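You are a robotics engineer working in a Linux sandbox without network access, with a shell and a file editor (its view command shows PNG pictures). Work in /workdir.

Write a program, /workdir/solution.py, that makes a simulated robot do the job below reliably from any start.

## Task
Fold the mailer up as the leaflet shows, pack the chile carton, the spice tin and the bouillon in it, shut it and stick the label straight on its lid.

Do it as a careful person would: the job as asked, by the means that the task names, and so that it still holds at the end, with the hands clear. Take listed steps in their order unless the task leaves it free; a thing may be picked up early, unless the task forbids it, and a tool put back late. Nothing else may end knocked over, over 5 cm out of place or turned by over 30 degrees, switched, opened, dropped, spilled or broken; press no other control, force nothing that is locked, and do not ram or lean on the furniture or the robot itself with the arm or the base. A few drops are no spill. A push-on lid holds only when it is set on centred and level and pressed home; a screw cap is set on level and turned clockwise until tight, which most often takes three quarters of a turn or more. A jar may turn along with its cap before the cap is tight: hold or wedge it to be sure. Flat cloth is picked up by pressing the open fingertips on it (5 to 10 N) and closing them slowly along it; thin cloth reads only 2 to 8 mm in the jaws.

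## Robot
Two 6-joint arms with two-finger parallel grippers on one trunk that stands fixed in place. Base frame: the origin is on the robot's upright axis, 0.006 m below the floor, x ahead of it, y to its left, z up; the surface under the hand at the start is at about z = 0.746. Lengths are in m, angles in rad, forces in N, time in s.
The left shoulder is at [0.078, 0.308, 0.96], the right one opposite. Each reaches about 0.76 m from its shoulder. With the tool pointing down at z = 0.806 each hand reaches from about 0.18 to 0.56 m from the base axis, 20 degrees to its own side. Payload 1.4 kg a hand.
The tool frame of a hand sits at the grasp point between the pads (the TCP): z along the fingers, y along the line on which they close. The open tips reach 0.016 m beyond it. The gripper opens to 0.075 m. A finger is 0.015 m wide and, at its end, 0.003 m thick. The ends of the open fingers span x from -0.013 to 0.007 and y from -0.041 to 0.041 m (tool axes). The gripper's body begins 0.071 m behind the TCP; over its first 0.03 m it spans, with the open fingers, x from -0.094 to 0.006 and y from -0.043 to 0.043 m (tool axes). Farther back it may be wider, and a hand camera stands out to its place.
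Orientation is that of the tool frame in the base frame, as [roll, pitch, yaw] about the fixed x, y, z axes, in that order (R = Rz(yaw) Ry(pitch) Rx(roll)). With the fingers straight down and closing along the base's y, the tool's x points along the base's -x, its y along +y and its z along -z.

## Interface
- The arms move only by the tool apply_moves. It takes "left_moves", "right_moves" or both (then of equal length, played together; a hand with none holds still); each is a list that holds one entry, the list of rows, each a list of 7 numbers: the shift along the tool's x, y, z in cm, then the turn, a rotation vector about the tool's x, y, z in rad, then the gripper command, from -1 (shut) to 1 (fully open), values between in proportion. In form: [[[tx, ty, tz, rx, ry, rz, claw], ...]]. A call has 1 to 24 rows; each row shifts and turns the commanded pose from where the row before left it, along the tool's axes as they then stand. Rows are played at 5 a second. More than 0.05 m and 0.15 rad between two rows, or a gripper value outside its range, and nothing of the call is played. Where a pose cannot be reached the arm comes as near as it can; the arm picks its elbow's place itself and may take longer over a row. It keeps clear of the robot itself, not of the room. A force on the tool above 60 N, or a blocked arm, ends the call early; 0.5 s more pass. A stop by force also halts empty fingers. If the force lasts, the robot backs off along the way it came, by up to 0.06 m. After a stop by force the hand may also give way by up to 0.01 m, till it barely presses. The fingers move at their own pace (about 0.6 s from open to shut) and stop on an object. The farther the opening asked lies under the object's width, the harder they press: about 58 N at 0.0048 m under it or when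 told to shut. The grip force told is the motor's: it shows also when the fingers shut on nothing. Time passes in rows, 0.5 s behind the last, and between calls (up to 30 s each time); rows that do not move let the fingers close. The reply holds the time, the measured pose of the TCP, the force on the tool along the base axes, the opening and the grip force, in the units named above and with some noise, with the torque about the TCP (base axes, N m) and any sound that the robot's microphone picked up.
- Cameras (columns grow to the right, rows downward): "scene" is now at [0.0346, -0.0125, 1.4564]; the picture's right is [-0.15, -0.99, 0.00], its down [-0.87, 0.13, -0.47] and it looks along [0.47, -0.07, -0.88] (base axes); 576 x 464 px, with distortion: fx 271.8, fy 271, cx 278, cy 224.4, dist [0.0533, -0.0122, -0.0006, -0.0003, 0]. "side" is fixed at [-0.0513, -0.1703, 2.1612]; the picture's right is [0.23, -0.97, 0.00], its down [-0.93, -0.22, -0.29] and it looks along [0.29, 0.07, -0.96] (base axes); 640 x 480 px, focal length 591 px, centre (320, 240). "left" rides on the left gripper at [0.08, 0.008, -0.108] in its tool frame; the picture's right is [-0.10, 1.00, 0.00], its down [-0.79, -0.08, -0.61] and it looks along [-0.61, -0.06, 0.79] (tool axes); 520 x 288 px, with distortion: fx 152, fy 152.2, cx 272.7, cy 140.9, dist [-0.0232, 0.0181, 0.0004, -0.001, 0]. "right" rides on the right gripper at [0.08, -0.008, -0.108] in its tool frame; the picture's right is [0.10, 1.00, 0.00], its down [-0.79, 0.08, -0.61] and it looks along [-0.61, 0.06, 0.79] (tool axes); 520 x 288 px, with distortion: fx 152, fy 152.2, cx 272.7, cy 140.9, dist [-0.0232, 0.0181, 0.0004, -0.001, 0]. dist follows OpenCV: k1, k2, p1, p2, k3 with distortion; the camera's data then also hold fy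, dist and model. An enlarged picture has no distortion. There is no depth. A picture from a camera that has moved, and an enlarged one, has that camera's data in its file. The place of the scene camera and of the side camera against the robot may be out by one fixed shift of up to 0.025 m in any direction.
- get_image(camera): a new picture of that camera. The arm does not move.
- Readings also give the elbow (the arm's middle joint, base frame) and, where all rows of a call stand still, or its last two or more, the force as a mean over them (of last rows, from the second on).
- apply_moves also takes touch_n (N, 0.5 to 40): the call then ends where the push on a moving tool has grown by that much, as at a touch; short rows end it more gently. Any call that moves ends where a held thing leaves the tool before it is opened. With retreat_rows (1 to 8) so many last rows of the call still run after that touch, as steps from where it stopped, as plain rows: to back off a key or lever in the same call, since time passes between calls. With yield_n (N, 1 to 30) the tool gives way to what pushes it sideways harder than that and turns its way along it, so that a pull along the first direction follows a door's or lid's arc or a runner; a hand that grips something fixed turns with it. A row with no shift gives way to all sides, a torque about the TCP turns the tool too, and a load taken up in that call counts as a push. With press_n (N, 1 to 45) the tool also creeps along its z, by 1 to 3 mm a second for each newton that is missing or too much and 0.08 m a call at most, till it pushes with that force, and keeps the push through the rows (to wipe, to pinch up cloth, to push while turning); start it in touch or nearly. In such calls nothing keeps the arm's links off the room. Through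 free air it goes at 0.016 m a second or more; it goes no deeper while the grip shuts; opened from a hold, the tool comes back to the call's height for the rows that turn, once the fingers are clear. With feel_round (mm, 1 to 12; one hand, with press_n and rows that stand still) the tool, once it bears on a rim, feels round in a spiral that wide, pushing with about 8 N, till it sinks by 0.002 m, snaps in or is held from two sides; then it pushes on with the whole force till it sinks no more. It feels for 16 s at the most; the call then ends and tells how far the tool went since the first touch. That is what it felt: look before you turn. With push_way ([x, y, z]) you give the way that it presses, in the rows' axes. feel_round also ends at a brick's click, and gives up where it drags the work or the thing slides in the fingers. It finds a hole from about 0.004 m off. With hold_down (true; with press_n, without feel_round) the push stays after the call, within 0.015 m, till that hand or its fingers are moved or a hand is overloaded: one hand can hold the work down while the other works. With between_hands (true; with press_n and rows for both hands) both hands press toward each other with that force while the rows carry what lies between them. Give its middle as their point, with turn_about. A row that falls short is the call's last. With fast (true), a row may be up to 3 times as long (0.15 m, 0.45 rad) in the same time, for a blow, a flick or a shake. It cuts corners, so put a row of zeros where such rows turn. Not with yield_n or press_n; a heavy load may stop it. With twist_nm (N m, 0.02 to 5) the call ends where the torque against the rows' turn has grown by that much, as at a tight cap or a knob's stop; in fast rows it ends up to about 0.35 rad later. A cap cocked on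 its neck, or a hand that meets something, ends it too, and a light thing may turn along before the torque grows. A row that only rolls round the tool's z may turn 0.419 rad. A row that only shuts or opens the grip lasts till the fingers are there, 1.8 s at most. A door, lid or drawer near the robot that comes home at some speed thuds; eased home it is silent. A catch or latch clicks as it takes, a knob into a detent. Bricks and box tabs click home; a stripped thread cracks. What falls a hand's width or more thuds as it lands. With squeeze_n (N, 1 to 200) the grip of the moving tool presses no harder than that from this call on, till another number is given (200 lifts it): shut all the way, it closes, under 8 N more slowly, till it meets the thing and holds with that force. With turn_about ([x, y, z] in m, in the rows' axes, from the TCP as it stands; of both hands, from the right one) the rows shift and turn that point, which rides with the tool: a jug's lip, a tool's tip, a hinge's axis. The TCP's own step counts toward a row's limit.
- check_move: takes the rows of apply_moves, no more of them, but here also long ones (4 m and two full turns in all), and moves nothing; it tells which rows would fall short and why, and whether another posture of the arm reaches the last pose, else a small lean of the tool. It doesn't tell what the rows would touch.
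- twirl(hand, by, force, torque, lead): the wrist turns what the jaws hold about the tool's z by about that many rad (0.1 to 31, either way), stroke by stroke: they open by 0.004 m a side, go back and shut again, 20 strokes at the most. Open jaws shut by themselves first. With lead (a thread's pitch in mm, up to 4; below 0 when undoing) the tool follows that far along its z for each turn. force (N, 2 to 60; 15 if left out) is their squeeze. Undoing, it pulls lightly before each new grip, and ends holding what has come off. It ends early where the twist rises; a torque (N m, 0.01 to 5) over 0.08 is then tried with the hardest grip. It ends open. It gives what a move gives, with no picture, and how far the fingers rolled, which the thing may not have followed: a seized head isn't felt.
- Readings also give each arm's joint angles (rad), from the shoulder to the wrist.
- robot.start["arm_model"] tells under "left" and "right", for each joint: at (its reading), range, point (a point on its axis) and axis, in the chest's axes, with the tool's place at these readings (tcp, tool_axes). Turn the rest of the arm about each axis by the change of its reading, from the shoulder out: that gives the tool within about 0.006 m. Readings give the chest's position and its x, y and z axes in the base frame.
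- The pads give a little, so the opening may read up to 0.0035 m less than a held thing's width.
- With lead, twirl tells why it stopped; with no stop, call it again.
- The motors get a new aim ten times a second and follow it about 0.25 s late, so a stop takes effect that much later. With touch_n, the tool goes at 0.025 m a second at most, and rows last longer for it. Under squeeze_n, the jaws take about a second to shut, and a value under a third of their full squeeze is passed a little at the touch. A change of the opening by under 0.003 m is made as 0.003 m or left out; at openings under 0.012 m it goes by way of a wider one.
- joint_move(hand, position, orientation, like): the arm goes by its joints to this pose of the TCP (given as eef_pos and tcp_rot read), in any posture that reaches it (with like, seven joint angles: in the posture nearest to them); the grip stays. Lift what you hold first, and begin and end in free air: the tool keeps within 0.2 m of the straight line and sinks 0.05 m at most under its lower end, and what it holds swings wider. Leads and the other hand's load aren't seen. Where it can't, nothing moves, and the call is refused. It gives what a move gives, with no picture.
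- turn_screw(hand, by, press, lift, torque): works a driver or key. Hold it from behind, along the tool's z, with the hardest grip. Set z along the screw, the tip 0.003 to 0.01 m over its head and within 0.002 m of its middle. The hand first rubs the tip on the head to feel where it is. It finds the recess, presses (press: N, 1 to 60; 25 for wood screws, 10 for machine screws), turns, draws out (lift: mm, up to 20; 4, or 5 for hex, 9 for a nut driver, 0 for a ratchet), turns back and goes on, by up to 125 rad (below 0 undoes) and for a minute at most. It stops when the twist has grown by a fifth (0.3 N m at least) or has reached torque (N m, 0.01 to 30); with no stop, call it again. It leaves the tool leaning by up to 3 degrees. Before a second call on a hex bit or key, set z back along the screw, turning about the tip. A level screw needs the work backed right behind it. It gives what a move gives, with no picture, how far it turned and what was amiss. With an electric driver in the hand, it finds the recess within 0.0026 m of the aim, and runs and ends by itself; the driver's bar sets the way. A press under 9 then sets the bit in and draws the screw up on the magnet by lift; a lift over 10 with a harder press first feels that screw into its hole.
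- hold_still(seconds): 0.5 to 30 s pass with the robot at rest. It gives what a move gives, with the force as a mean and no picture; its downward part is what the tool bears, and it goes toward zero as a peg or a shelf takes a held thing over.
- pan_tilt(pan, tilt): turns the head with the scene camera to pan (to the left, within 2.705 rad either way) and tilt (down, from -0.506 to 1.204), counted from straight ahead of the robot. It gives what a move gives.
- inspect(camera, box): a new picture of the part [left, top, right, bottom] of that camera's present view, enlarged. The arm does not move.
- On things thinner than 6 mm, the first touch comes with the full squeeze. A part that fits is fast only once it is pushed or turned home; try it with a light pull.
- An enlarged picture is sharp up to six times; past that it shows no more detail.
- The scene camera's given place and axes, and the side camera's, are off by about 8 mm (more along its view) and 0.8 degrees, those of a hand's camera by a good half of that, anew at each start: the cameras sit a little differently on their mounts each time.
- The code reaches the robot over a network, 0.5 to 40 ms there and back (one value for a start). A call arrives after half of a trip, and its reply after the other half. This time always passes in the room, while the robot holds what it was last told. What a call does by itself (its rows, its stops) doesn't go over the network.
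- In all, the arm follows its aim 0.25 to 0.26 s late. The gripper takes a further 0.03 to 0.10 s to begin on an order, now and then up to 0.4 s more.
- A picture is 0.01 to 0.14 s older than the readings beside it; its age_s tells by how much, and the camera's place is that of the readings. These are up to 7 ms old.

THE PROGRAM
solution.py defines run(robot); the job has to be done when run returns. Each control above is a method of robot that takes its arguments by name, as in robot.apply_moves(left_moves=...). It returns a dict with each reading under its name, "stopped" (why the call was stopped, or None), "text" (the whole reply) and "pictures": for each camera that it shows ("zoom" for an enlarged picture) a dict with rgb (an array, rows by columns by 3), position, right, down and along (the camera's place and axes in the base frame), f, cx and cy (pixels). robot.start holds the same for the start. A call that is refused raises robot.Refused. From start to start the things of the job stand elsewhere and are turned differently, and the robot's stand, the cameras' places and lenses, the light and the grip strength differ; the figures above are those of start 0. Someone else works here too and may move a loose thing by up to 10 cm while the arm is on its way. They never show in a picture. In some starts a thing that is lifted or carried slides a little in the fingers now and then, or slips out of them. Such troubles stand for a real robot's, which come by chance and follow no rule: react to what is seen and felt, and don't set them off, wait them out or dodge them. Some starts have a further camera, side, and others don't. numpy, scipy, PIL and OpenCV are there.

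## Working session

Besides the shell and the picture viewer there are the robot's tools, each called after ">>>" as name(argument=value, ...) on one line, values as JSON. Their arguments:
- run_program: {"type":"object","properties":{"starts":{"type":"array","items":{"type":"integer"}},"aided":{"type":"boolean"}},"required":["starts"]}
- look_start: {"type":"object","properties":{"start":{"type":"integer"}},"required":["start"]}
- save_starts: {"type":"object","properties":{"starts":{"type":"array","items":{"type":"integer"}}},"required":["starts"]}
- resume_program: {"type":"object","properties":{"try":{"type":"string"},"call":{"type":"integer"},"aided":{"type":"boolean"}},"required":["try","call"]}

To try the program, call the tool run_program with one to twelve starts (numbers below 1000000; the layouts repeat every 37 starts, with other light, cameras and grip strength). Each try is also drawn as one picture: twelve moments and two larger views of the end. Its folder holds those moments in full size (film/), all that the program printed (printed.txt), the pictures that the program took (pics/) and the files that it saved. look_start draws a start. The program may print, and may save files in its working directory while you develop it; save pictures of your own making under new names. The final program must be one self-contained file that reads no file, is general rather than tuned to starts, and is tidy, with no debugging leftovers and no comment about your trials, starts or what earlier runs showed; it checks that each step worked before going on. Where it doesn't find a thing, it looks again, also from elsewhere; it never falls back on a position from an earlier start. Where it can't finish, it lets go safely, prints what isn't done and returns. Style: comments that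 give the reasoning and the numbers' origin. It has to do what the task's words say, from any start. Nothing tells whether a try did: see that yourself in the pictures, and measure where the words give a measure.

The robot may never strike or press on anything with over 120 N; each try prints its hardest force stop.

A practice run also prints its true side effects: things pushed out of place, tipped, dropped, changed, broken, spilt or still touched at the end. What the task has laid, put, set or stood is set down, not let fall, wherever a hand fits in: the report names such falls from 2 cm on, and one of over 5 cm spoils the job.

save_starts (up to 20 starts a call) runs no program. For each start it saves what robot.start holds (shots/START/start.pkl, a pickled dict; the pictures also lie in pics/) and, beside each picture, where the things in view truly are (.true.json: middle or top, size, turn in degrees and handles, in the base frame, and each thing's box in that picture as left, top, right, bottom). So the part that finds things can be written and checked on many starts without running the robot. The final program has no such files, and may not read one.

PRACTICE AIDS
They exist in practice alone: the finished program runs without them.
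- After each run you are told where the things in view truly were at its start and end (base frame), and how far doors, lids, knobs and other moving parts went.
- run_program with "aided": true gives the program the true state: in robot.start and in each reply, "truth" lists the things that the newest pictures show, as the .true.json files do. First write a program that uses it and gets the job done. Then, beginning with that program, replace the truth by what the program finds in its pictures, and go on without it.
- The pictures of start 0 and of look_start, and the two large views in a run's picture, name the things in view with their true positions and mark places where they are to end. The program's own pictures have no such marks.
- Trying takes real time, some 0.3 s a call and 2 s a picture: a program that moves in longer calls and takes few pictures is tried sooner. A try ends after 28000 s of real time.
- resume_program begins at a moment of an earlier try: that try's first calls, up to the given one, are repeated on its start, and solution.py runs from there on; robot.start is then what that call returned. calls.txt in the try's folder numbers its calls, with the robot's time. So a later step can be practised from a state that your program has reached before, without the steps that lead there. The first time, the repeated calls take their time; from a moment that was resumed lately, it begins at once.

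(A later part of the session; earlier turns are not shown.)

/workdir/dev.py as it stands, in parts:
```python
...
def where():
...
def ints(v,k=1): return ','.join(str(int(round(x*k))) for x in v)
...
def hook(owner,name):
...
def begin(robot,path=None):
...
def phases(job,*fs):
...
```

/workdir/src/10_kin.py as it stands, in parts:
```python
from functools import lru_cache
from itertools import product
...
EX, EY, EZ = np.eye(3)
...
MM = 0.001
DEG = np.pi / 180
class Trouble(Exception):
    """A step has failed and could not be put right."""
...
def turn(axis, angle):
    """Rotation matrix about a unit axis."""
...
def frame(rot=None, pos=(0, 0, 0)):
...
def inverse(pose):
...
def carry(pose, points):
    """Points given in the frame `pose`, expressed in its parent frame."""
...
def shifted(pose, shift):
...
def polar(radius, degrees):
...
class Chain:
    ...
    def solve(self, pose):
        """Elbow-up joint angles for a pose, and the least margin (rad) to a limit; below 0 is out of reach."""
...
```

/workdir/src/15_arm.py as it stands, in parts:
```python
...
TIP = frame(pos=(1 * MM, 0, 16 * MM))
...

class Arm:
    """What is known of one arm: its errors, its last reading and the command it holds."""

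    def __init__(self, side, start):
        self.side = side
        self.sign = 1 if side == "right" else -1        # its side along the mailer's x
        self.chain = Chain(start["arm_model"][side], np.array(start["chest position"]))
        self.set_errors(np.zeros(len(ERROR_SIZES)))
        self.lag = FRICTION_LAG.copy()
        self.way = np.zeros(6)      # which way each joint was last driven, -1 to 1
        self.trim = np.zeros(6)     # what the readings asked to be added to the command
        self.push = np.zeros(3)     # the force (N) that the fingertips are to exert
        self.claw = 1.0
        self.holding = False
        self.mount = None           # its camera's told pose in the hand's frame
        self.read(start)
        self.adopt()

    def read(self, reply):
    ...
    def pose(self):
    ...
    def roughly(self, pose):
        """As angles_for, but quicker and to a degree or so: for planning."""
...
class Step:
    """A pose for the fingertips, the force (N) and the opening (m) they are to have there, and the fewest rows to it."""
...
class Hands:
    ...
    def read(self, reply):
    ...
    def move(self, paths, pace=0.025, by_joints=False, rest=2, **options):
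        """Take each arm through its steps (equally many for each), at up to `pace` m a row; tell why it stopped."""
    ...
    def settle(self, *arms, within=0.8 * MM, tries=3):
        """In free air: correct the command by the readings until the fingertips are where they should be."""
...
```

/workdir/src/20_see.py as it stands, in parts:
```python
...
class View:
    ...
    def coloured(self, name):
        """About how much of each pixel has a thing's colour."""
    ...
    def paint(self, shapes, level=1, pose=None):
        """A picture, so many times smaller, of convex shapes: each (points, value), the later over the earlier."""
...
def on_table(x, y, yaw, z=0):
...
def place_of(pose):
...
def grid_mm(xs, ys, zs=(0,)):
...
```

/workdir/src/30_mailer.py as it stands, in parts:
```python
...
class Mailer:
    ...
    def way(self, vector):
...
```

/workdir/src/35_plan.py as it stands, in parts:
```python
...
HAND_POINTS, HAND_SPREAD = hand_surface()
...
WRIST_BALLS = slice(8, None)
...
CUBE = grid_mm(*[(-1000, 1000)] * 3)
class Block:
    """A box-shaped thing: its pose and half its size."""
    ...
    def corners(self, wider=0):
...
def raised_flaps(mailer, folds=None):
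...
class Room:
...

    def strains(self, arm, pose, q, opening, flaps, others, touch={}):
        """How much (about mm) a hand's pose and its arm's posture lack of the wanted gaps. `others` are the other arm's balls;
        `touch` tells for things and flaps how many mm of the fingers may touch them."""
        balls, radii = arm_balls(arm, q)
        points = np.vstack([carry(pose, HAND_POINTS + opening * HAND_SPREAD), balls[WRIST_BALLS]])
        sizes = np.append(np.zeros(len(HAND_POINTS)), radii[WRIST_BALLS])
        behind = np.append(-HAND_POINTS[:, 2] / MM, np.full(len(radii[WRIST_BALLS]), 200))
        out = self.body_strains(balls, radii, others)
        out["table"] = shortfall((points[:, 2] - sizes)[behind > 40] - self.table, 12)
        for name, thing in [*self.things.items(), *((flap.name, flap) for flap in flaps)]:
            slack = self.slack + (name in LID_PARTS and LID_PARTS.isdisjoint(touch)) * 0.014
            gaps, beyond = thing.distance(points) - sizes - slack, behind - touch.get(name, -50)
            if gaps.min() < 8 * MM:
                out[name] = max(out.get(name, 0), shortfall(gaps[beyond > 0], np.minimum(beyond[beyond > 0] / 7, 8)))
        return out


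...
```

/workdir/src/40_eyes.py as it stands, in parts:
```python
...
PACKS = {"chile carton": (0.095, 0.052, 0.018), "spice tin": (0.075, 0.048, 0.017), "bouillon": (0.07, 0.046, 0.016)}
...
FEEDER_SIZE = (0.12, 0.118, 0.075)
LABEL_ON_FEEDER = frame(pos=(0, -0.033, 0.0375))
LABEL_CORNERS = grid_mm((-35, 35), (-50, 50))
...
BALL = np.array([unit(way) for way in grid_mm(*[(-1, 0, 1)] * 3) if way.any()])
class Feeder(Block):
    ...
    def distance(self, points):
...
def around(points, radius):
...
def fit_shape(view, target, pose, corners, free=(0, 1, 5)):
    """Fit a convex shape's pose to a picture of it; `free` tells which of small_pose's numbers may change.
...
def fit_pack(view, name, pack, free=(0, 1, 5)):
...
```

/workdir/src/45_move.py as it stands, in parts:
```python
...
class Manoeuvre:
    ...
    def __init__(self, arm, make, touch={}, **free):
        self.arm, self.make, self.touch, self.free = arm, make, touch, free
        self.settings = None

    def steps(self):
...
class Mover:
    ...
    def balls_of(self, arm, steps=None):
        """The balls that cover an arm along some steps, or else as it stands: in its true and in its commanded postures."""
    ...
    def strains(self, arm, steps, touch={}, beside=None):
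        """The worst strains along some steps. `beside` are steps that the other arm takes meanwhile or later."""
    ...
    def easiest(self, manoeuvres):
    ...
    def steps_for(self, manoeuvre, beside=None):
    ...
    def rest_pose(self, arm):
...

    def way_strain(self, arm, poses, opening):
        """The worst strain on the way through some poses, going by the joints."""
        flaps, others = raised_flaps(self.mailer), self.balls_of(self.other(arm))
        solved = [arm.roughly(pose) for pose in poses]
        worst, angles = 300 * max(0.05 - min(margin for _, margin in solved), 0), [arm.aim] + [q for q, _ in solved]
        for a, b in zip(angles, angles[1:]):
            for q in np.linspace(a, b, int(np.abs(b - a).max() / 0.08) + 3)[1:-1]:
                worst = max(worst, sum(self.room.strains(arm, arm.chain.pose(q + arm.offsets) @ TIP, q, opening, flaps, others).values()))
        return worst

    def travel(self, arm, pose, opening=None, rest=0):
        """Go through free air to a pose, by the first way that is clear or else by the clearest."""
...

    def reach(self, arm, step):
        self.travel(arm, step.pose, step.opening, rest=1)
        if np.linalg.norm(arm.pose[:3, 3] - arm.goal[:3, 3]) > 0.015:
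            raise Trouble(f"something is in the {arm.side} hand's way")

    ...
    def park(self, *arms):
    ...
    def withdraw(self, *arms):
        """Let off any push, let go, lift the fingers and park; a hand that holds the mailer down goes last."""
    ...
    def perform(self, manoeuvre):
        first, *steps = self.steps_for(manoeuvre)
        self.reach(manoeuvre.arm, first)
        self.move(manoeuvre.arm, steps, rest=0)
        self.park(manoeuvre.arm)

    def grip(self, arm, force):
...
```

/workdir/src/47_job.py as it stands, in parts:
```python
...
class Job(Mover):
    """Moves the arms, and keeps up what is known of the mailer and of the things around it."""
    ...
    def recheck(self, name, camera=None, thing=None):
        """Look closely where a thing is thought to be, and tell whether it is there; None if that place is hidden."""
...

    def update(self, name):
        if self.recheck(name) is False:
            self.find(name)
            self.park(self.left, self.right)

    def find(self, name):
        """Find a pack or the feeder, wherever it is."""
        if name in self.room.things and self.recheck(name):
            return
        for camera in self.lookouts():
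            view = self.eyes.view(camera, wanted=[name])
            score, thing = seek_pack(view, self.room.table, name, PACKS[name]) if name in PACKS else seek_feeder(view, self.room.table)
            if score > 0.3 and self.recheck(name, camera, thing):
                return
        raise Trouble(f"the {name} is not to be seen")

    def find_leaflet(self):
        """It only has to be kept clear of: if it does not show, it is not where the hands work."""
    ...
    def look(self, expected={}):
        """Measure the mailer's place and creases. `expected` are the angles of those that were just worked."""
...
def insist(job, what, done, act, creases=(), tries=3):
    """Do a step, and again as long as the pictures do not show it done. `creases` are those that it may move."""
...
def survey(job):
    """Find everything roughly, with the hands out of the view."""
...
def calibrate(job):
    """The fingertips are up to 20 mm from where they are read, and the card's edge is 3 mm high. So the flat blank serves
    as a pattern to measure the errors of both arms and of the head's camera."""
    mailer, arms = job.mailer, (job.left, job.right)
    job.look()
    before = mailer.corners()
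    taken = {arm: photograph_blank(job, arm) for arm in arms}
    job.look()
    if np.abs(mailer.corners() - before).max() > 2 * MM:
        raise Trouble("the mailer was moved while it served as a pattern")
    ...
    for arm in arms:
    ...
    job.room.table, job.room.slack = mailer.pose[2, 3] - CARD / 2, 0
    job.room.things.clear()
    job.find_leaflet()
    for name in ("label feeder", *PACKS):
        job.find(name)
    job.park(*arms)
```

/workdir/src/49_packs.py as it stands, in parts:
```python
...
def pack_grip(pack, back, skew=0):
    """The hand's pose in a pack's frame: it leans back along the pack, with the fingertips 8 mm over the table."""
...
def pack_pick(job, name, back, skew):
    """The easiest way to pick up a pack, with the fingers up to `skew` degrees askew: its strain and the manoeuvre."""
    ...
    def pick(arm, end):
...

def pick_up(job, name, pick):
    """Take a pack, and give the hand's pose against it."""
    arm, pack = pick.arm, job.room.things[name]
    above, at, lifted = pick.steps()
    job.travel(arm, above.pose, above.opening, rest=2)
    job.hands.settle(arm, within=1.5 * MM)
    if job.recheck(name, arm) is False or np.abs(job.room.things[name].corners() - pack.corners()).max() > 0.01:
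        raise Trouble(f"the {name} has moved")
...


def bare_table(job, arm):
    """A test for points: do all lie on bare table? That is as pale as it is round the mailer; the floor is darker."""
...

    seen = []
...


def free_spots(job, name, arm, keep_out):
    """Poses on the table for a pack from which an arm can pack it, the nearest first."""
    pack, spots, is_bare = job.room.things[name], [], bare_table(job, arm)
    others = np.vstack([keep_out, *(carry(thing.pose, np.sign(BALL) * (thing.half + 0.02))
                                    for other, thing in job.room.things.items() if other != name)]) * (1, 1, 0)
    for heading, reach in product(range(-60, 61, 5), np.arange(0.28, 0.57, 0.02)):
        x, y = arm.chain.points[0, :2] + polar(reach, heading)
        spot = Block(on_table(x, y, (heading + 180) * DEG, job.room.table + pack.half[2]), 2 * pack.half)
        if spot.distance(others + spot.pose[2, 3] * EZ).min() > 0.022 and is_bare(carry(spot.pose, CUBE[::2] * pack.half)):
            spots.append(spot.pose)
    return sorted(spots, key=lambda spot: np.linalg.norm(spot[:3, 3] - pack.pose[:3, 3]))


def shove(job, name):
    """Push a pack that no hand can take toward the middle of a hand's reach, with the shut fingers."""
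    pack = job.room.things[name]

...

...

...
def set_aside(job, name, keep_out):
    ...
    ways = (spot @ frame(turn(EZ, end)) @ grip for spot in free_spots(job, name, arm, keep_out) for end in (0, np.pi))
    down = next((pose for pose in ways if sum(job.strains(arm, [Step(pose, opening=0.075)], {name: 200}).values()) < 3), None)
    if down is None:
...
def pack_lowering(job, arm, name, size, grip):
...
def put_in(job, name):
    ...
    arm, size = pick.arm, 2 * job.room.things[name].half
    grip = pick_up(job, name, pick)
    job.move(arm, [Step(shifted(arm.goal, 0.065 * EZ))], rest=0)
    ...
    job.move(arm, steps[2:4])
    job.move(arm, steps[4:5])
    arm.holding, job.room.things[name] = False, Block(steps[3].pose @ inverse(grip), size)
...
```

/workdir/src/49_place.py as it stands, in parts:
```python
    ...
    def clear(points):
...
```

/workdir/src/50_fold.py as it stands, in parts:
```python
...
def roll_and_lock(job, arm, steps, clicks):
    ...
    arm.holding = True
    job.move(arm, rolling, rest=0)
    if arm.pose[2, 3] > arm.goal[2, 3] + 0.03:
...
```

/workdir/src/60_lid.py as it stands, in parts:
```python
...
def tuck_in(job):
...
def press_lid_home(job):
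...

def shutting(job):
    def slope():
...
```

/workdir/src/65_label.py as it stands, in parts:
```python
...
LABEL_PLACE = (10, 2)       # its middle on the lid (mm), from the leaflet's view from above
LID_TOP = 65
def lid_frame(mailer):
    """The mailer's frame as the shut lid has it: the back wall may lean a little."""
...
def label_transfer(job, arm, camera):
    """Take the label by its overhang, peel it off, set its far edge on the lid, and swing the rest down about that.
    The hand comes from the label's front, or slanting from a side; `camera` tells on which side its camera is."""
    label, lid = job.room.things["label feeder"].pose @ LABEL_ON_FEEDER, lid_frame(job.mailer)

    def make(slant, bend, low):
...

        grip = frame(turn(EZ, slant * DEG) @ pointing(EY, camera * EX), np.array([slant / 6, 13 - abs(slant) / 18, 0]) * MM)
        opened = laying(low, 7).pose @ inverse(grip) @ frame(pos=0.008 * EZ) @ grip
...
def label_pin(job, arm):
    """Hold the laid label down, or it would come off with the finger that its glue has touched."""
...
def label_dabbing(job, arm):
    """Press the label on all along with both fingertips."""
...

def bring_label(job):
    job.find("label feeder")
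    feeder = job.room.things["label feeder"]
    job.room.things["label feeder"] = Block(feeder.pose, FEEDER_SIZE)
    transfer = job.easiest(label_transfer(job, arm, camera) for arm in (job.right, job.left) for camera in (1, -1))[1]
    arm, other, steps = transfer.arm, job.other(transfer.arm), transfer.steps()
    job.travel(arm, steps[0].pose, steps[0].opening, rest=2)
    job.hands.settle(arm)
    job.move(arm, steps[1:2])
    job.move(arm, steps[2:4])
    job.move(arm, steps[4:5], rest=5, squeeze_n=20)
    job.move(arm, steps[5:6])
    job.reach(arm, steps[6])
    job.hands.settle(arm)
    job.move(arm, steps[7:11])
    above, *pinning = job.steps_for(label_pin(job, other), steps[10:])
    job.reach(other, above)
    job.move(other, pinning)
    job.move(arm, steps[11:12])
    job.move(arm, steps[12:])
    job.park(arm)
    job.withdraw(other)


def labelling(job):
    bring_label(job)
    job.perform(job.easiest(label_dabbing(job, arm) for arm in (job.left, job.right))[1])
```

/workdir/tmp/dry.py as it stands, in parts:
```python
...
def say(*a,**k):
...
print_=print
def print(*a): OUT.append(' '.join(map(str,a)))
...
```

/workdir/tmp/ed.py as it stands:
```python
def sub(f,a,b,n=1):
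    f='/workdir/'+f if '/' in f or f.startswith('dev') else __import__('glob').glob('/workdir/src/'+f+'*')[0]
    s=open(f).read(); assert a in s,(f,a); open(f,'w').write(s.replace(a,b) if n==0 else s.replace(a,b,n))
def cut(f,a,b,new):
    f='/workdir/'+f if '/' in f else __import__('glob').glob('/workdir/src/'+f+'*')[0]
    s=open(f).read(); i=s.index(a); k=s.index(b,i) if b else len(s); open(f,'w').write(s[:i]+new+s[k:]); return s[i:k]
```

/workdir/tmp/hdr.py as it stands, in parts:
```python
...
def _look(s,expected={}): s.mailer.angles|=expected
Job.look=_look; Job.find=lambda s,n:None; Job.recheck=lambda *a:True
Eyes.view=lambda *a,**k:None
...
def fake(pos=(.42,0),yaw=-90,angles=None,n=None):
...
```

```bash
cd /workdir && python3 - <<'E'
exec(open('tmp/ed.py').read())
P='src/49_packs.py'
sub('50','job.move(arm, rolling, rest=0)','job.move(arm, rolling[:-4], rest=0)\n    job.move(arm, rolling[-4:], rest=0, touch_n=35)')
sub('47','if score > 0.3 and self.recheck','if score > 0.25 and self.recheck')
sub('47','''    job.room.things.clear()
    job.find_leaflet()
    for name in ("label feeder", *PACKS):
        job.find(name)
    job.park(*arms)
''','''

def getting_ready(job):
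    survey(job)
    insist(job, "measure the arms' errors", lambda: job.room.slack == 0, lambda: calibrate(job))
    job.find_leaflet()
    for name in ("label feeder", *PACKS):
        job.find(name)
    job.park(job.left, job.right)
''')
cut(P,'def pick_up','def bare_table','''@contextmanager
def picked_up(job, name, pick):
    """Take a pack, and give the hand's pose against it. After trouble on the way it is put back, if it is still held."""
    arm, pack = pick.arm, job.room.things[name]
    above, at, lifted = pick.steps()
    job.travel(arm, above.pose, above.opening, rest=2)
    job.hands.settle(arm, within=1.5 * MM)
    if job.recheck(name, arm) is False or np.abs(job.room.things[name].corners() - pack.corners()).max() > 0.01:
        raise Trouble(f"the {name} has moved")
    job.move(arm, [at])
    job.grip(arm, 9)
    if abs(arm.width - 2 * pack.half[1]) > 0.008:
        raise Trouble(f"the fingers have missed the {name}")
    del job.room.things[name]
    try:
        job.move(arm, [lifted])
        yield pack_grip(pack, **pick.settings)
    except Trouble:
        job.hands.move({arm: Step(arm.goal, rows=5)})
        if arm.claw == -1 and arm.width > 0.035 and arm.pose[2, 3] > at.pose[2, 3] + 0.01:
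            job.travel(arm, above.pose)
            job.move(arm, [at])
        raise


''')
sub(P,'''    pick_up(job, name, pick)
    job.travel(arm, shifted(down, 0.025 * EZ))
    job.move(arm, [Step(shifted(down, -MM * EZ), rows=5)])
''','''    with picked_up(job, name, pick):
        job.travel(arm, shifted(down, 0.025 * EZ))
        job.move(arm, [Step(shifted(down, -MM * EZ), rows=5)])
''')
cut(P,'    grip = pick_up(job, name, pick)','    job.move(arm, steps[4:5])','''    with picked_up(job, name, pick) as grip:
        job.move(arm, [Step(shifted(arm.goal, 0.065 * EZ))], rest=0)
        job.travel(arm, job.steps_for(pack_lowering(job, arm, name, size, grip))[0].pose, rest=2)
        job.look()
        # It may have slid between the fingers on the way.
        match, held = fit_pack(job.eyes.view(arm), name, Block(arm.pose @ inverse(grip), size), free=(0, 4))
        if match > 0.7:
            grip = shifted(grip, -(grip @ inverse(arm.pose) @ held)[0, 3] * EX)
        steps = job.steps_for(pack_lowering(job, arm, name, size, grip))
        job.move(arm, steps[:2])
        job.hands.settle(arm, within=1.5 * MM)
        job.move(arm, steps[2:4])
''')
sub('10','from functools','from contextlib import contextmanager\nfrom functools')
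cut('65','def bring_label',None,'''def bring_label(job):
    job.find("label feeder")
    job.park(job.left, job.right)
    things, feeder = job.room.things, job.room.things["label feeder"]
    things["label feeder"] = Block(feeder.pose, FEEDER_SIZE)        # for this plan the label is no obstacle
    transfer = job.easiest(label_transfer(job, arm, camera) for arm in (job.right, job.left) for camera in (1, -1))[1]
    things["label feeder"] = feeder
    arm, other, steps = transfer.arm, job.other(transfer.arm), transfer.steps()
    job.travel(arm, steps[0].pose, steps[0].opening, rest=2)
    job.hands.settle(arm)
    if job.has_moved("label feeder", within=6 * MM):
        raise Trouble("the feeder has moved")
    job.move(arm, steps[1:2])
    job.move(arm, steps[2:4])
    job.move(arm, steps[4:5], rest=5, squeeze_n=20)
    job.move(arm, steps[5:6])
    job.reach(arm, steps[6])
    if job.recheck("label feeder"):
        raise Trouble("the label has stayed on the feeder")
    job.look()
    steps = transfer.steps()
    job.move(arm, steps[6:7])
    job.hands.settle(arm)
    job.move(arm, steps[7:11])
    above, *pinning = job.steps_for(label_pin(job, other), steps[10:])
    job.reach(other, above)
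    job.steadying = other
    job.move(other, pinning)
    job.move(arm, steps[11:12])
    job.move(arm, steps[12:])
    job.park(arm)


def label_offset(job):
    """How far (m, m, rad) the label on the lid is from its place; None if there is none."""
    place = lid_frame(job.mailer) @ frame(pos=np.array([*LABEL_PLACE, LID_TOP]) * MM)
    lid = carry(lid_frame(job.mailer), grid_mm((-88, 88), (-60, 63), (LID_TOP,)))
    view = job.eyes.view(points=around(lid, 0.02))
    view.open *= view.paint([(lid, 1)])
    match, label = fit_shape(view, 1 - view.coloured("mailer"), place, LABEL_CORNERS)
    return place_of(inverse(place) @ label) if match > 0.7 else None


def labelling(job):
    insist(job, "lay the label on the lid", lambda: label_offset(job) is not None, lambda: bring_label(job), tries=4)
    dabbing = job.easiest(label_dabbing(job, arm) for arm in (job.left, job.right))[1]
    insist(job, "press the label on", lambda: dabbing.performed, lambda: job.perform(dabbing), ["lid"])
    keep_shut(job)
    offset = label_offset(job)
    if offset is None or np.linalg.norm(offset[:2]) > 0.015 or abs(offset[2]) > 8 * DEG:
        raise Trouble("the label does not sit straight in its place")


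''')
sub('65','''    label, lid = job.room.things["label feeder"].pose @ LABEL_ON_FEEDER, lid_frame(job.mailer)
''','''    label = job.room.things["label feeder"].pose @ LABEL_ON_FEEDER
''')
sub('65','''        grip = frame(turn(EZ, slant''','''        lid = lid_frame(job.mailer)
        grip = frame(turn(EZ, slant''')
sub('47','''    def update(self, name):''','''    def has_moved(self, name, camera=None, within=0.01):
        before = self.room.things[name].corners()
        return self.recheck(name, camera) is False or np.abs(self.room.things[name].corners() - before).max() > within

    def update(self, name):''')
sub(P,'if job.recheck(name, arm) is False or np.abs(job.room.things[name].corners() - pack.corners()).max() > 0.01:','if job.has_moved(name, arm):')
sub('45','''        self.settings = None
''','''        self.settings, self.performed = None, False
''')
sub('45','''        self.move(manoeuvre.arm, steps, rest=0)
''','''        self.move(manoeuvre.arm, steps, rest=0)
        manoeuvre.performed = True
''')
cut('60','def shutting',None,'''def lid_slope(job):
    """180 degrees is level."""
    return job.mailer.angles["back wall"] + job.mailer.angles["lid"]


def keep_shut(job):
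    insist(job, "shut the lid", lambda: lid_slope(job) > 175, lambda: press_lid_home(job), ["lid"])


def shutting(job):
    insist(job, "tuck in the flap", lambda: lid_slope(job) > 148 and job.mailer.angles["tuck flap"] > 85, lambda: tuck_in(job), ["lid", "tuck flap"])
    job.covered |= {"tuck flap", "left lid wing", "right lid wing"}
    job.mailer.angles |= {"left lid wing": 90, "right lid wing": 90}
    keep_shut(job)


''')
open('src/70_run.py','w').write('''# ------------------------------------------------------------- the whole job

STAGES = {"finding the things": getting_ready, "the front wall": front_wall, "the back wall": back_wall, "the ears": ears,
          "the side walls": sides, "packing": packing, "the lid's flaps": lid_flaps, "shutting the lid": shutting, "the label": labelling}


def run(robot):
    job, todo = Job(robot), dict(STAGES)
    try:
        for name, stage in STAGES.items():
            stage(job)
            del todo[name]
    except (Trouble, robot.Refused) as trouble:
        print(f"Giving up: {trouble}. Not done: {', '.join(todo)}.")
    for arm in (job.left, job.right):
        with suppress(Trouble):
            job.withdraw(arm)
''')
sub('10','from contextlib import contextmanager','from contextlib import contextmanager, suppress')
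E
cat > exp/full.py <<'E'
@hook(None,'label_offset')
def _(old,j):
    r=old(j); say('label offset',None if r is None else ints(r*(1000,1000,1/DEG))); return r
def run(robot):
    phases(begin(robot), *STAGES.values())
E
cat tmp/dry.py; ./mk exp/full.py
```

```text
exec(open('/workdir/tmp/hdr.py').read()); exec(open('tmp/draw.py').read())
OUT=[]
def say(*a,**k):
    t=' '.join(' '.join(map(str,a)).split())
    if not t.startswith('plan'): OUT.append(t.replace('travel strain','T'))
print_=print
def print(*a): OUT.append(' '.join(map(str,a)))
def rep(s,m,beside):
    W=s.strains(m.arm,m.steps(),m.touch,beside)
    if sum(W.values())>13: say(m.make.__qualname__.split('.')[0],m.arm.side[0],*[f'{SHORT.get(k,k)}:{v:.0f}' for k,v in W.items() if v>3])
@hook(Mover,'steps_for')
def _(old,s,m,beside=None): st=old(s,m,beside); rep(s,m,beside); return st
@hook(Mover,'easiest')
def _(old,s,ms):
    c,m=old(s,ms)
    if 'pack_pick' not in m.make.__qualname__: rep(s,m,None)
    if 'label_tr' in m.make.__qualname__: say('L',m.arm.side[0],ints(m.settings.values()))
    return c,m
@hook(Mover,'grip')
def _(old,s,arm,force):
    old(s,arm,force); near=[k for k in PACKS if k in s.room.things and s.room.things[k].distance(arm.goal[:3,3])<.005]
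    if near: arm.width=PACKS[near[0]][1]
@hook(None,'set_aside')
def _(old,j,n,k): old(j,n,k); say('aside',n[0],ints(j.room.things[n].pose[:2,3],100))
@hook(Mover,'perform')
def _(old,s,m):
    old(s,m)
    if 'shove' in m.make.__qualname__: st=m.steps(); b=s.room.things[next(iter(m.touch))]; b.pose=shifted(b.pose,(st[2].pose-st[1].pose)[:3,3]*.7); say('SHOVE')
@hook(None,'slide_blank')
def _(old,j,g): old(j,g); say('slide',ints(g[j.left][0].at[:2]),'>',ints(place_of(j.mailer.pose)*(100,100,1/DEG)))
@hook(None,"insist")
def _(old,j,what,done,act,creases=(),tries=3):
    for _ in range(tries):
        if done(): return
        act(); j.withdraw(j.left,j.right)
    if not done(): raise Trouble(what)
def boxed(j):
    j.mailer.angles|=BOX; j.work_place=j.mailer.pose=choose_work_place(j,work_area(j.mailer)); say('at',ints(place_of(j.mailer.pose)*(100,100,1/DEG)))
def packed(j):
    boxed(j); [j.room.things.pop(k) for k in PACKS]
def shut(j):
    packed(j); j.mailer.angles|={'lid':91,'tuck flap':90,'left lid wing':90,'right lid wing':90}
ims=[]
for n in eval(sys.argv[1]):
    t=time.time(); j=fake(None,n=n); OUT.clear(); D.seen.clear(); T=j.mailer.pose
    try:
        for f in eval(sys.argv[2]): f(j)
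    except Trouble as e: OUT.append('FAIL '+str(e)+' @'+'/'.join(f.name for f in traceback.extract_tb(e.__traceback__) if f.name[0] not in '_<')[-70:])
    print_(n,'; '.join(dict.fromkeys(OUT)),f'{time.time()-t:.0f}s',flush=True); ims.append(draw(j,[(T,(255,0,0))],str(n),150))
if len(sys.argv)>3: sheet(ims,6)
```

```bash
cd /workdir && python3 - <<'E'
exec(open('tmp/ed.py').read())
sub('tmp/hdr.py','Job.recheck=lambda *a:True','Job.recheck=lambda *a:where()!="bring_label"; Job.has_moved=lambda *a,**k:False')
sub('tmp/dry.py','def boxed(j):','''@hook(None,'bring_label')
def _(old,j): old(j); j.labelled=np.zeros(3)
def label_offset(j): return getattr(j,'labelled',None)
def boxed(j):''')
E
./dry "[31,0]" "[front_wall,back_wall,ears,sides,packing,lid_flaps,shutting,labelling]" | cut -c1-600
```

```text
0 place 41,6,-88; aside c 61,40; aside s 41,39; FAIL a finger has slipped off the edge @front_wall/fold_in_turn/attempt/making_room/bring/slide_blank 4s
31 place 41,4,-88; aside s 36,35; FAIL a finger has slipped off the edge @front_wall/fold_in_turn/attempt/making_room/bring/slide_blank 2s
```

```bash
cd /workdir && cat >> tmp/hdr.py <<'E'

@hook(Hands,'read')
def _(old,s,r):
    old(s,r)
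    for a in s.arms.values(): a.q=a.aim
E
./dry "[31,0]" "[front_wall,back_wall,ears,sides,packing,lid_flaps,shutting,labelling]" | cut -c1-600
```

```text
0 place 41,6,-88; aside c 61,40; aside s 41,39; slide -162,86 > 41,6,-88; place 41,0,-88; aside b 26,-50; FAIL pack the bouillon @packing 119s
31 place 41,4,-88; aside s 36,35; slide -235,-12 > 41,4,-88; place 41,3,-88; place 41,1,-88; by_front_wall l tuck:10; place 41,0,-88; pack_lowering l lid:13 tuck:7 Lw:3; L r 0,48,39 119s
```

```bash
cd /workdir && python3 - <<'E'
exec(open('tmp/ed.py').read())
P='src/49_packs.py'
sub(P,'''        if spot.distance(others + spot.pose[2, 3] * EZ).min() > 0.022 and is_bare(carry(spot.pose, CUBE[::2] * pack.half)):
''','''        if (spot.distance(others + spot.pose[2, 3] * EZ).min() > 0.022 and is_bare(carry(spot.pose, CUBE[::2] * pack.half))
                and any(is_handy(job, arm, name, spot.pose @ pack_grip(pack, 29, end)) for end in (0, 180))):
''')
sub(P,'''def free_spots(''','''def is_handy(job, arm, name, pose):
    return sum(job.strains(arm, [Step(shifted(pose, 0.045 * EZ), opening=0.075), Step(pose)], {name: 200}).values()) < 4


def free_spots(''')
sub(P,'if sum(job.strains(arm, [Step(pose, opening=0.075)], {name: 200}).values()) < 3), None)','if is_handy(job, arm, name, pose)), None)')
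E
./dry "range(37)" "[boxed,packing]" | sed 's/place [^;]*;//g;s/aside/a/g;s/pack_lowering/PL/g' | cut -c1-200 | sort -n
```

```text
0  at 41,0,-88; FAIL that is out of reach @packing/put_in/move/move_both 3s
1  at 41,0,-88; FAIL that is out of reach @packing/put_in/move/move_both 3s
2  at 41,7,-88; a c 40,30; T packing r 48 17s
3  at 41,0,-88; shove l B:4 lid:10; SHOVE; a s 48,8; shove r lid:40 Lw:45 B:17 Lbe:3 Lo:8 Lt:8 F:5 Li:8; T shove r 21; T shove r 23; a s 46,1; FAIL move the spice tin out of the way @packing/making_ro
4  at 41,-2,-88; a s 38,24; a b 34,-46 22s
5  at 42,-6,-88; PL l lid:19 tuck:12; T packing l 15; a s 45,20 20s
6  at 41,0,-88; PL r lid:13 tuck:7 14s
7  at 41,0,-88; PL l lid:15 tuck:9 13s
8  at 41,6,-88; PL l lid:14 tuck:8; a b 36,-35; T packing r 43 18s
9  at 41,0,-88 12s
10  at 41,0,-88; a b 36,-27 15s
11  at 41,0,-88; a s 34,30; PL l lid:13 tuck:7 18s
12  at 41,3,-88; PL l lid:17 tuck:11 13s
13  at 41,-2,-88; FAIL that is out of reach @packing/put_in/move/move_both 7s
14  at 41,0,-88; PL r lid:19 tuck:12 14s
15  at 41,0,-88 14s
16  at 41,3,-88 14s
17  at 41,0,-88; SHOVE; a c 66,30; FAIL that is out of reach @packing/put_in/move/move_both 9s
18  at 41,0,-88 14s
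19  at 41,0,-88; a c 61,20; a b 33,-43 23s
20  at 41,4,-88; a b 38,-18 17s
21  at 41,0,-88; a s 33,17; T picked_up l 23; FAIL that is out of reach @packing/put_in/move/move_both 5s
22  at 42,4,-88 13s
23  at 41,0,-88; PL r Rt:7 Ri:7 13s
24  at 41,0,-88; a s 34,20 17s
25  at 40,6,-88; a s 32,48 18s
26  at 41,0,-88; PL l lid:16 tuck:10 13s
27  at 41,0,-88; PL l lid:18 tuck:12; PL r lid:16 tuck:9 Rw:3 13s
28  at 40,0,-88; a s 34,30; PL l lid:13 tuck:7 18s
29  at 41,1,-88; a s 30,54; a b 34,-40 23s
30  at 42,-6,-88; a b 34,-30; PL r lid:13 tuck:7 Rw:3 18s
31  at 41,0,-88; PL l lid:13 tuck:7 Lw:3 13s
32  at 41,0,-88; a c 61,20; a b 36,-27 22s
33  at 41,13,-88; a b 36,35 17s
34  at 41,0,-88; a c 33,43; T picked_up l 9; FAIL that is out of reach @packing/put_in/move/move_both 15s
35  at 41,0,-88; PL l lid:16 tuck:9 Lw:3; T put_in l 166; T picked_up r 21; PL r lid:18 tuck:12; a b 52,-42 18s
36  at 41,0,-88; PL l lid:18 tuck:12 14s
```

```bash
cd /workdir && python3 - <<'E'
exec(open('tmp/ed.py').read())
P='src/49_packs.py'
sub(P,'''        job.move(arm, [Step(shifted(arm.goal, 0.065 * EZ))], rest=0)
''','')
sub(P,'''    del job.room.things[name]
    try:
        job.move(arm, [lifted])
        yield pack_grip(pack, **pick.settings)
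''','''    del job.room.things[name]
    try:
        job.move(arm, [lifted])
        arm.load = carry(inverse(at.pose) @ pack.pose, np.sign(BALL) * (pack.half + 6 * MM))
        yield pack_grip(pack, **pick.settings)
''')
sub(P,'''            job.move(arm, [at])
        raise
''','''            job.move(arm, [at])
        raise
    finally:
        arm.load = NO_LOAD
''')
sub('15','''        self.holding = False
''','''        self.holding = False
        self.load = NO_LOAD         # points on what it carries, in the hand's frame
''')
sub('15','''

class Arm:''','''NO_LOAD = np.zeros((0, 3))


class Arm:''')
sub('35','def strains(self, arm, pose, q, opening, flaps, others, touch={}):','def strains(self, arm, pose, q, opening, flaps, others, touch={}, load=NO_LOAD):')
cut('35','        points = np.vstack([carry(pose, HAND_POINTS + opening','        out = self.body','''        hand = np.vstack([HAND_POINTS + opening * HAND_SPREAD, load])
        points = np.vstack([carry(pose, hand), balls[WRIST_BALLS]])
        sizes = np.append(np.zeros(len(hand)), radii[WRIST_BALLS])
        behind = np.concatenate([-HAND_POINTS[:, 2] / MM, np.zeros(len(load)), np.full(len(radii[WRIST_BALLS]), 200)])
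''')
sub('45','''                worst = max(worst, sum(self.room.strains(arm, arm.chain.pose(q + arm.offsets) @ TIP, q, opening, flaps, others).values()))
''','''                pose = arm.chain.pose(q + arm.offsets) @ TIP
                dip = max(lowest - pose[2, 3], 0) / MM
                worst = max(worst, dip + sum(self.room.strains(arm, pose, q, opening, flaps, others, load=arm.load).values()))
''')
sub('45','''        solved = [arm.roughly(pose) for pose in poses]
''','''        solved, lowest = [arm.roughly(pose) for pose in poses], min(arm.goal[2, 3], poses[-1][2, 3], self.room.table + 0.04) - 5 * MM
''')
E
cat > tmp/t3.py <<'E'
import sys; sys.argv=['',sys.argv[1],'[boxed,packing]']
src=open('/workdir/tmp/dry.py').read(); a,b=src.split('ims=[]')
exec(a)
@hook(Mover,'travel')
def _(old,s,arm,pose,*a,**k):
    q0,g0=arm.aim,arm.goal; W=s.strains(arm,[Step(g0)]); old(s,arm,pose,*a,**k)
    if s.travelled>14: print_(where(),arm.side,round(s.travelled),ints(q0,57.3),'>',ints(arm.aim,57.3),ints(g0[:3,3],1000),ints(pose[:3,3],1000),{k:round(v) for k,v in W.items() if v>2},{k:round(v) for k,v in s.strains(arm,[Step(pose)]).items() if v>2})
exec('ims=[]'+b)
E
python3 tmp/t3.py "[2,8]" | cut -c1-250 & python3 tmp/t3.py "[35,0,13]" | cut -c1-250; wait
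```

```text
packing right 48 53,52,53,66,124,50 > -12,5,107,69,90,-12 414,47,870 300,-360,934 {} {}
2 place 41,7,-88; at 41,7,-88; aside c 40,30; T packing r 48 19s
packing right 43 51,50,54,67,122,43 > -12,4,104,71,90,-12 414,32,883 300,-360,946 {} {}
8 place 41,6,-88; at 41,6,-88; pack_lowering l lid:14 tuck:8; aside b 36,-35; T packing r 43 20s
picked_up right 21 -12,5,107,68,90,-12 > 65,59,59,40,104,31 300,-360,931 315,189,784 {} {'plate': 5}
35 place 41,0,-88; at 41,0,-88; pack_lowering l lid:16 tuck:9 Lw:3; T picked_up r 21; pack_lowering r lid:18 tuck:12; aside b 52,-42 19s
0 place 41,0,-88; at 41,0,-88; FAIL there is no free place for the bouillon @packing/put_in/set_aside 13s
put_in left 61 7,69,39,77,64,-99 > 45,37,84,39,108,51 559,202,783 413,-25,842 {} {'lid': 8, 'tuck flap': 8}
13 place 41,-2,-88; at 41,-2,-88; pack_lowering l lid:16 tuck:10; T put_in l 61; aside b 29,-58; pack_lowering r lid:13 tuck:7 Rw:3 19s
```

```bash
cd /workdir && python3 - <<'E'
s=open('tmp/t3.py').read()
s=s.replace("exec('ims=[]'+b)","""LOG=[]
@hook(Room,'strains')
def _(old,s,*a,**k):
    r=old(s,*a,**k)
    if LOG and sum(r.values())>sum(LOG[-1].values()): LOG[-1]=r
    return r
@hook(Mover,'way_strain')
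def _(old,s,arm,poses,o):
    LOG[:]=[{}]; w=old(s,arm,poses,o); s.ws=([] if len(poses)==1 else s.ws)+[(round(w),len(poses),{k:round(v) for k,v in LOG[-1].items() if v>2})]; LOG.clear(); return w
exec('ims=[]'+b)""").replace("if s.travelled>14: print_(","if s.travelled>14: print_(len(s.ws),s.ws[:4],")
open('tmp/t3.py','w').write(s)
E
python3 tmp/t3.py "[2]" | cut -c1-350 & python3 tmp/t3.py "[13]" | cut -c1-350; wait; sed -n '/^class Chain/,$p' src/10_kin.py
```

```text
1 [(48, 1, {'tuck flap': 46})] packing right 48 53,52,53,66,124,50 > -12,5,107,69,90,-12 414,47,870 300,-360,934 {} {}
2 place 41,7,-88; at 41,7,-88; aside c 40,30; T packing r 48 18s
5 [(316, 1, {'back wall': 8, 'lid': 142, 'tuck flap': 63, 'left outer wall': 6, 'left wall top': 6, 'left inner wall': 5, 'left lid wing': 85}), (270, 2, {'lid': 98, 'tuck flap': 60, 'left lid wing': 112}), (137, 3, {'lid': 28, 'tuck flap': 55, 'left lid wing': 55}), (60, 4, {'lid': 22, 'tuck flap': 24, 'left lid wing': 14})] put_in left 61 7,69,39
13 place 41,-2,-88; at 41,-2,-88; pack_lowering l lid:16 tuck:10; T put_in l 61; aside b 29,-58; pack_lowering r lid:13 tuck:7 Rw:3 20s
class Chain:
    """One arm's six joints, built from robot.start["arm_model"]."""

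    USED = [0, 1, 3, 4, 5, 6]       # the model's third joint is a dummy
    # In this posture the upper arm is upright and the rest points straight ahead.
    HOME = np.array([0, 0, np.pi / 2, 0, np.pi / 2, 0])

    def __init__(self, model, chest):
        self.limits = np.array(model["range"])[self.USED]
        self.zero = np.array(model["at"])[self.USED]
        self.points = np.array(model["point"])[self.USED] + chest
        self.axes = np.array([unit(model["axis"][i]) for i in self.USED])
        tool = Rotation.from_matrix(np.array(model["tool_axes"]).T).as_matrix()
        self.tool = frame(tool, np.array(model["tcp"]) + chest)
        self.tool, self.points, self.axes = self.links(self.HOME)
        self.zero = self.HOME
        self.wrist = carry(inverse(self.tool), [self.points[4, 0], *self.points[5, 1:]])

    def links(self, q):
        """Tool pose, and a point and the axis of each joint."""
        rot, pos, points, axes = np.eye(3), np.zeros(3), [], []
        for point, axis, angle in zip(self.points, self.axes, q - self.zero):
            points.append(rot @ point + pos)
            axes.append(rot @ axis)
            rot = rot @ turn(axis, angle)
            pos = points[-1] - rot @ point
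        return frame(rot, pos) @ self.tool, np.array(points), np.array(axes)

    def pose(self, q):
        return self.links(q)[0]

    def solve(self, pose):
        """Elbow-up joint angles for a pose, and the least margin (rad) to a limit; below 0 is out of reach."""
        base, shoulder, elbow, pitch, yaw = self.points[:5]
        wrist = carry(pose, self.wrist)
        heading = np.arctan2(wrist[1] - base[1], wrist[0] - base[0])
        rot = turn(EZ, -heading) @ pose[:3, :3]
        dip, swing = np.arctan2(-rot[2, 2], rot[0, 2]), np.arcsin(np.clip(rot[1, 2], -1, 1))
        rest = turn(EZ, -swing) @ turn(EY, -dip) @ rot @ self.tool[:3, :3].T
        roll = np.arctan2(rest[2, 1], rest[1, 1])
        short = yaw[0] - pitch[0]
        out = np.hypot(*(wrist - base)[:2]) - (shoulder[0] - base[0]) - short * np.cos(dip)
        up = wrist[2] - shoulder[2] + short * np.sin(dip)
        upper, fore, span = elbow[2] - shoulder[2], np.linalg.norm(pitch - elbow), np.hypot(out, up)
        cosine = (span ** 2 - upper ** 2 - fore ** 2) / (2 * upper * fore)
        bend = np.arccos(np.clip(cosine, -1, 1))
        lean = np.arctan2(out, up) - np.arctan2(fore * np.sin(bend), upper + fore * np.cos(bend))
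        crook = bend + np.arctan2(pitch[2] - elbow[2], pitch[0] - elbow[0])
        q = np.array([heading * self.axes[0, 2], lean, crook, dip - lean - crook + np.pi / 2,
                      np.pi / 2 + swing * self.axes[4, 2], roll * self.axes[5, 0]])
        margin = min(np.min(q - self.limits[:, 0]), np.min(self.limits[:, 1] - q), 4 * (0.97 - cosine))
        return q, margin
```

```bash
cd /workdir && python3 - <<'E'
exec(open('tmp/ed.py').read())
cut('45','    def way_strain','    def reach','''    def way_strains(self, arm, postures, opening):
        """The strains all along a way through some postures."""
        flaps, others = raised_flaps(self.mailer), self.balls_of(self.other(arm))
        passed = [q for a, b in zip(postures, postures[1:]) for q in np.linspace(a, b, int(np.abs(b - a).max() / 0.06) + 2)]
        poses = [arm.chain.pose(q + arm.offsets) @ TIP for q in passed]
        lowest = min(poses[0][2, 3], poses[-1][2, 3], self.room.table + 0.04) - 5 * MM
        return np.array([max(lowest - pose[2, 3], 0) / MM + sum(self.room.strains(arm, pose, q, opening, flaps, others, load=arm.load).values())
                         for pose, q in zip(poses, passed)])

    def clear_way(self, arm, pose, opening):
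        """The postures to pass on the way to a pose. Plain ways are tried first, then ways over random places near
        both ends, and then the best one is varied, till no part of it is tighter than its ends."""
        def allowed(q):
            return np.clip(q, *(arm.chain.limits + (0.12, -0.12)).T)

        def aside(at, back=0.09, shift=(0, 0, 0)):
            return allowed(arm.roughly(shifted(at @ frame(pos=-back * EZ), shift))[0])

        def anywhere(at):
            return aside(at, random.uniform(0, 0.12), random.uniform((-0.08, -0.1, 0), (0.03, 0.1, 0.12)))

        def ways():
            yield from ([], [aside(pose)], [aside(here)], [aside(here), aside(pose)], [aside(here), home, aside(pose)])
            yield from ([anywhere(here), *[home][:count % 2], anywhere(pose)] for count in range(20))
            yield from ([allowed(q + random.normal(0, 0.15, 6) * (random.random() < 0.6)) for q in best or [home]] for _ in range(80))

        here, home, random = arm.goal, arm.roughly(self.rest_pose(arm))[0], np.random.default_rng(0)
        least, best = np.inf, None
        for way in (way for way in ways() if all(arm.chain.solve(arm.chain.pose(q))[1] > 0.05 for q in way)):
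            strains = self.way_strains(arm, [arm.aim, *way, arm.roughly(pose)[0]], opening)
            if strains @ strains < least:
                least, best = strains @ strains, way
                if np.all(strains < 2 + np.maximum(np.minimum.accumulate(strains), np.minimum.accumulate(strains[::-1])[::-1])):
                    break
        return best

    def travel(self, arm, pose, opening=None, rest=0):
        """Go through free air to a pose."""
        way = self.clear_way(arm, pose, max(arm.width, (arm.claw + 1) * 0.0375, opening or 0))
        self.move(arm, [Step(via, opening=opening) for via in (*map(arm.true_pose, way), pose)], pace=0.04, by_joints=True, rest=rest)

''')
sub('dev.py','''@hook(Mover,'travel')
def _(old,s,arm,*a,**k):
    st=old(s,arm,*a,**k)
    if s.travelled>8: say('travel strain',where(),arm.side[0],round(s.travelled))
    return st
''','''@hook(Mover,'clear_way')
def _(old,s,arm,pose,o):
    w=old(s,arm,pose,o); S=s.way_strains(arm,[arm.aim,*w,arm.roughly(pose)[0]],o)
    if S.max()>max(S[0],S[-1])+5 or S.max()>30: say('travel strain',where(),arm.side[0],ints([S[0],S.max(),S[-1]]))
    return w
''')
E
python3 -c "
exec(open('tmp/hdr.py').read()); j=fake(); print(np.round(j.left.chain.limits/DEG).T)"
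./dry "[0,1,2,5,8,13,17,21,34,35]" "[boxed,packing]" | sed 's/place [^;]*;//g;s/aside/a/g;s/pack_lowering/PL/g' | cut -c1-200 | sort -n
```

```text
[[-148.  -88.    2.  -88.    2. -118.]
 [ 173.  118.  175.   88.  178.  118.]]
0  at 41,0,-88; FAIL there is no free place for the bouillon @packing/put_in/set_a 13s
1  at 41,0,-88; PL l lid:11 tuck:5 15s
2  at 41,7,-88; a c 40,30 19s
5  at 42,-6,-88; PL l lid:19 tuck:12; a s 45,20 21s
8  at 41,6,-88; PL l lid:14 tuck:8; a b 36,-35 19s
13  at 41,-2,-88; PL l lid:16 tuck:10; a b 29,-58; PL r lid:13 tuck:7 Rw:3 19s
17  at 41,0,-88; SHOVE; a c 66,30; a b 46,-49 28s
21  at 41,0,-88; T set_a l 40,40,0; a s 33,17 24s
34  at 41,0,-88; a c 33,43 17s
35  at 41,0,-88; PL l lid:16 tuck:9 Lw:3; PL r lid:18 tuck:12; a b 52,-42 19s
```

```bash
cd /workdir && cat > tmp/t4.py <<'E'
import sys; sys.argv=['','[]','[]']
exec(open('/workdir/tmp/dry.py').read())
j=fake(None,n=0); boxed(j); name='bouillon'; pack=j.room.things[name]; arm=j.right
print_(place_of(pack.pose),place_of(j.room.things['label feeder'].pose),place_of(j.room.things['leaflet'].pose))
for sk in (6,12,18):
    c,m=pack_pick(j,name,(29,26,46),sk); print_(c,m.settings,{k:round(v) for k,v in j.strains(m.arm,m.steps(),m.touch).items() if v>1})
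for reach in np.arange(.28,.5,.04):
    row=[]
    for h in range(-60,61,10):
        x,y=arm.chain.points[0,:2]+polar(reach,h); best=[]
        for d in (0,-30,30,-60,60,-90,90):
            spot=on_table(x,y,(h+180+d)*DEG,j.room.table+pack.half[2]); best.append(is_handy(j,arm,name,spot@pack_grip(pack,29,0)))
        row.append(''.join('#' if b else '.' for b in best))
    print_(f'{reach:.2f}',*row)
E
python3 tmp/t4.py
```

```text
[ 0.214  -0.443  -3.1067] [ 0.4914 -0.366  -2.042 ] [ 0.7371 -0.4367 -1.7726]
94.535676288718 {'back': np.float64(36.0), 'skew': np.float64(6.0)} {'reach': 94}
83.80225854494206 {'back': np.float64(26.0), 'skew': np.float64(12.0)} {'plate': 23, 'reach': 61}
70.46825014104886 {'back': np.float64(26.0), 'skew': np.float64(18.0)} {'plate': 24, 'reach': 46}
0.28 ....... .#.#.#. .#.#.## .#.#.## .#.#### .####.. ######. .####.# ..####. ..#.#.# ..#.#.. ..#.#.# .......
0.32 ...#... .#.#.## .#.#..# ##.##.# ..#.#.# #.#.... .#..... ####... #####.. #.#.#.. ....... ..#.#.# .......
0.36 .#.#### ##.#### ##.##.# ###.#.# ....#.# ....... ....... .#..... #.#.... ....... ......# ....... ..#....
0.40 .#.#### ##.#### ####### ###.#.# ....... ....... ....... .#..... ....... .#..... ....#.. ..#.... ..#...#
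0.44 ####### ####### ####### ###.#.# ....... ....... ....... ....... ....... ....... .#..... #...... .......
0.48 ####### ####### ####### #.#.#.# ....... ....... ....... ....... ....... ....... ....... ....... ......#
```

```bash
cd /workdir && python3 - <<'E'
exec(open('tmp/ed.py').read())
P='src/49_packs.py'
cut(P,'def free_spots','def shove','''def free_spots(job, name, arm, keep_out):
    """Poses on the table for a pack from which an arm can pack it, the nearest first."""
    pack, is_bare = job.room.things[name], bare_table(job, arm)
    others = np.vstack([keep_out, *(carry(thing.pose, np.sign(BALL) * (thing.half + 0.02))
                                    for other, thing in job.room.things.items() if other != name)]) * (1, 1, 0)
    places = [(*(arm.chain.points[0, :2] + polar(reach, heading)), (heading + 180 + askew) * DEG)
              for heading, reach, askew in product(range(-60, 61, 5), np.arange(0.28, 0.57, 0.02), (0, -30, 30))]
    for place in sorted(places, key=lambda place: np.linalg.norm(place[:2] - pack.pose[:2, 3])):
        spot = Block(on_table(*place, job.room.table + pack.half[2]), 2 * pack.half)
        if (spot.distance(others + spot.pose[2, 3] * EZ).min() > 0.022 and is_bare(carry(spot.pose, CUBE[::2] * pack.half))
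                and is_handy(job, arm, name, spot.pose @ pack_grip(pack, 29))):
            yield spot.pose


''')
E
./dry "[0,13,17,21]" "[boxed,packing]" | sed 's/place [^;]*;//g;s/aside/a/g;s/pack_lowering/PL/g' | cut -c1-200 | sort -n;  ./dry "[31,0]" "[front_wall,back_wall,ears,sides,packing,lid_flaps,shutting,labelling]" | cut -c1-600; ./mk exp/full.py
```

```text
0  at 41,0,-88; a b 26,-50 17s
13  at 41,-2,-88; PL l lid:16 tuck:10; a b 24,-51 19s
17  at 41,0,-88; SHOVE; a c 66,30; a b 46,-49 28s
21  at 41,0,-88; T set_a l 40,40,0; a s 27,5 23s
0 place 41,6,-88; aside c 61,40; aside s 47,37; slide -162,86 > 41,6,-88; place 41,0,-88; aside b 26,-50; T press_lid_home l 41,41,0; L r 0,26,39 125s
31 place 41,4,-88; aside s 36,35; slide -235,-12 > 41,4,-88; place 41,3,-88; place 41,1,-88; by_front_wall l tuck:10; place 41,0,-88; pack_lowering l lid:13 tuck:7 Lw:3; T press_lid_home l 41,41,0; L r 0,48,39 119s
```

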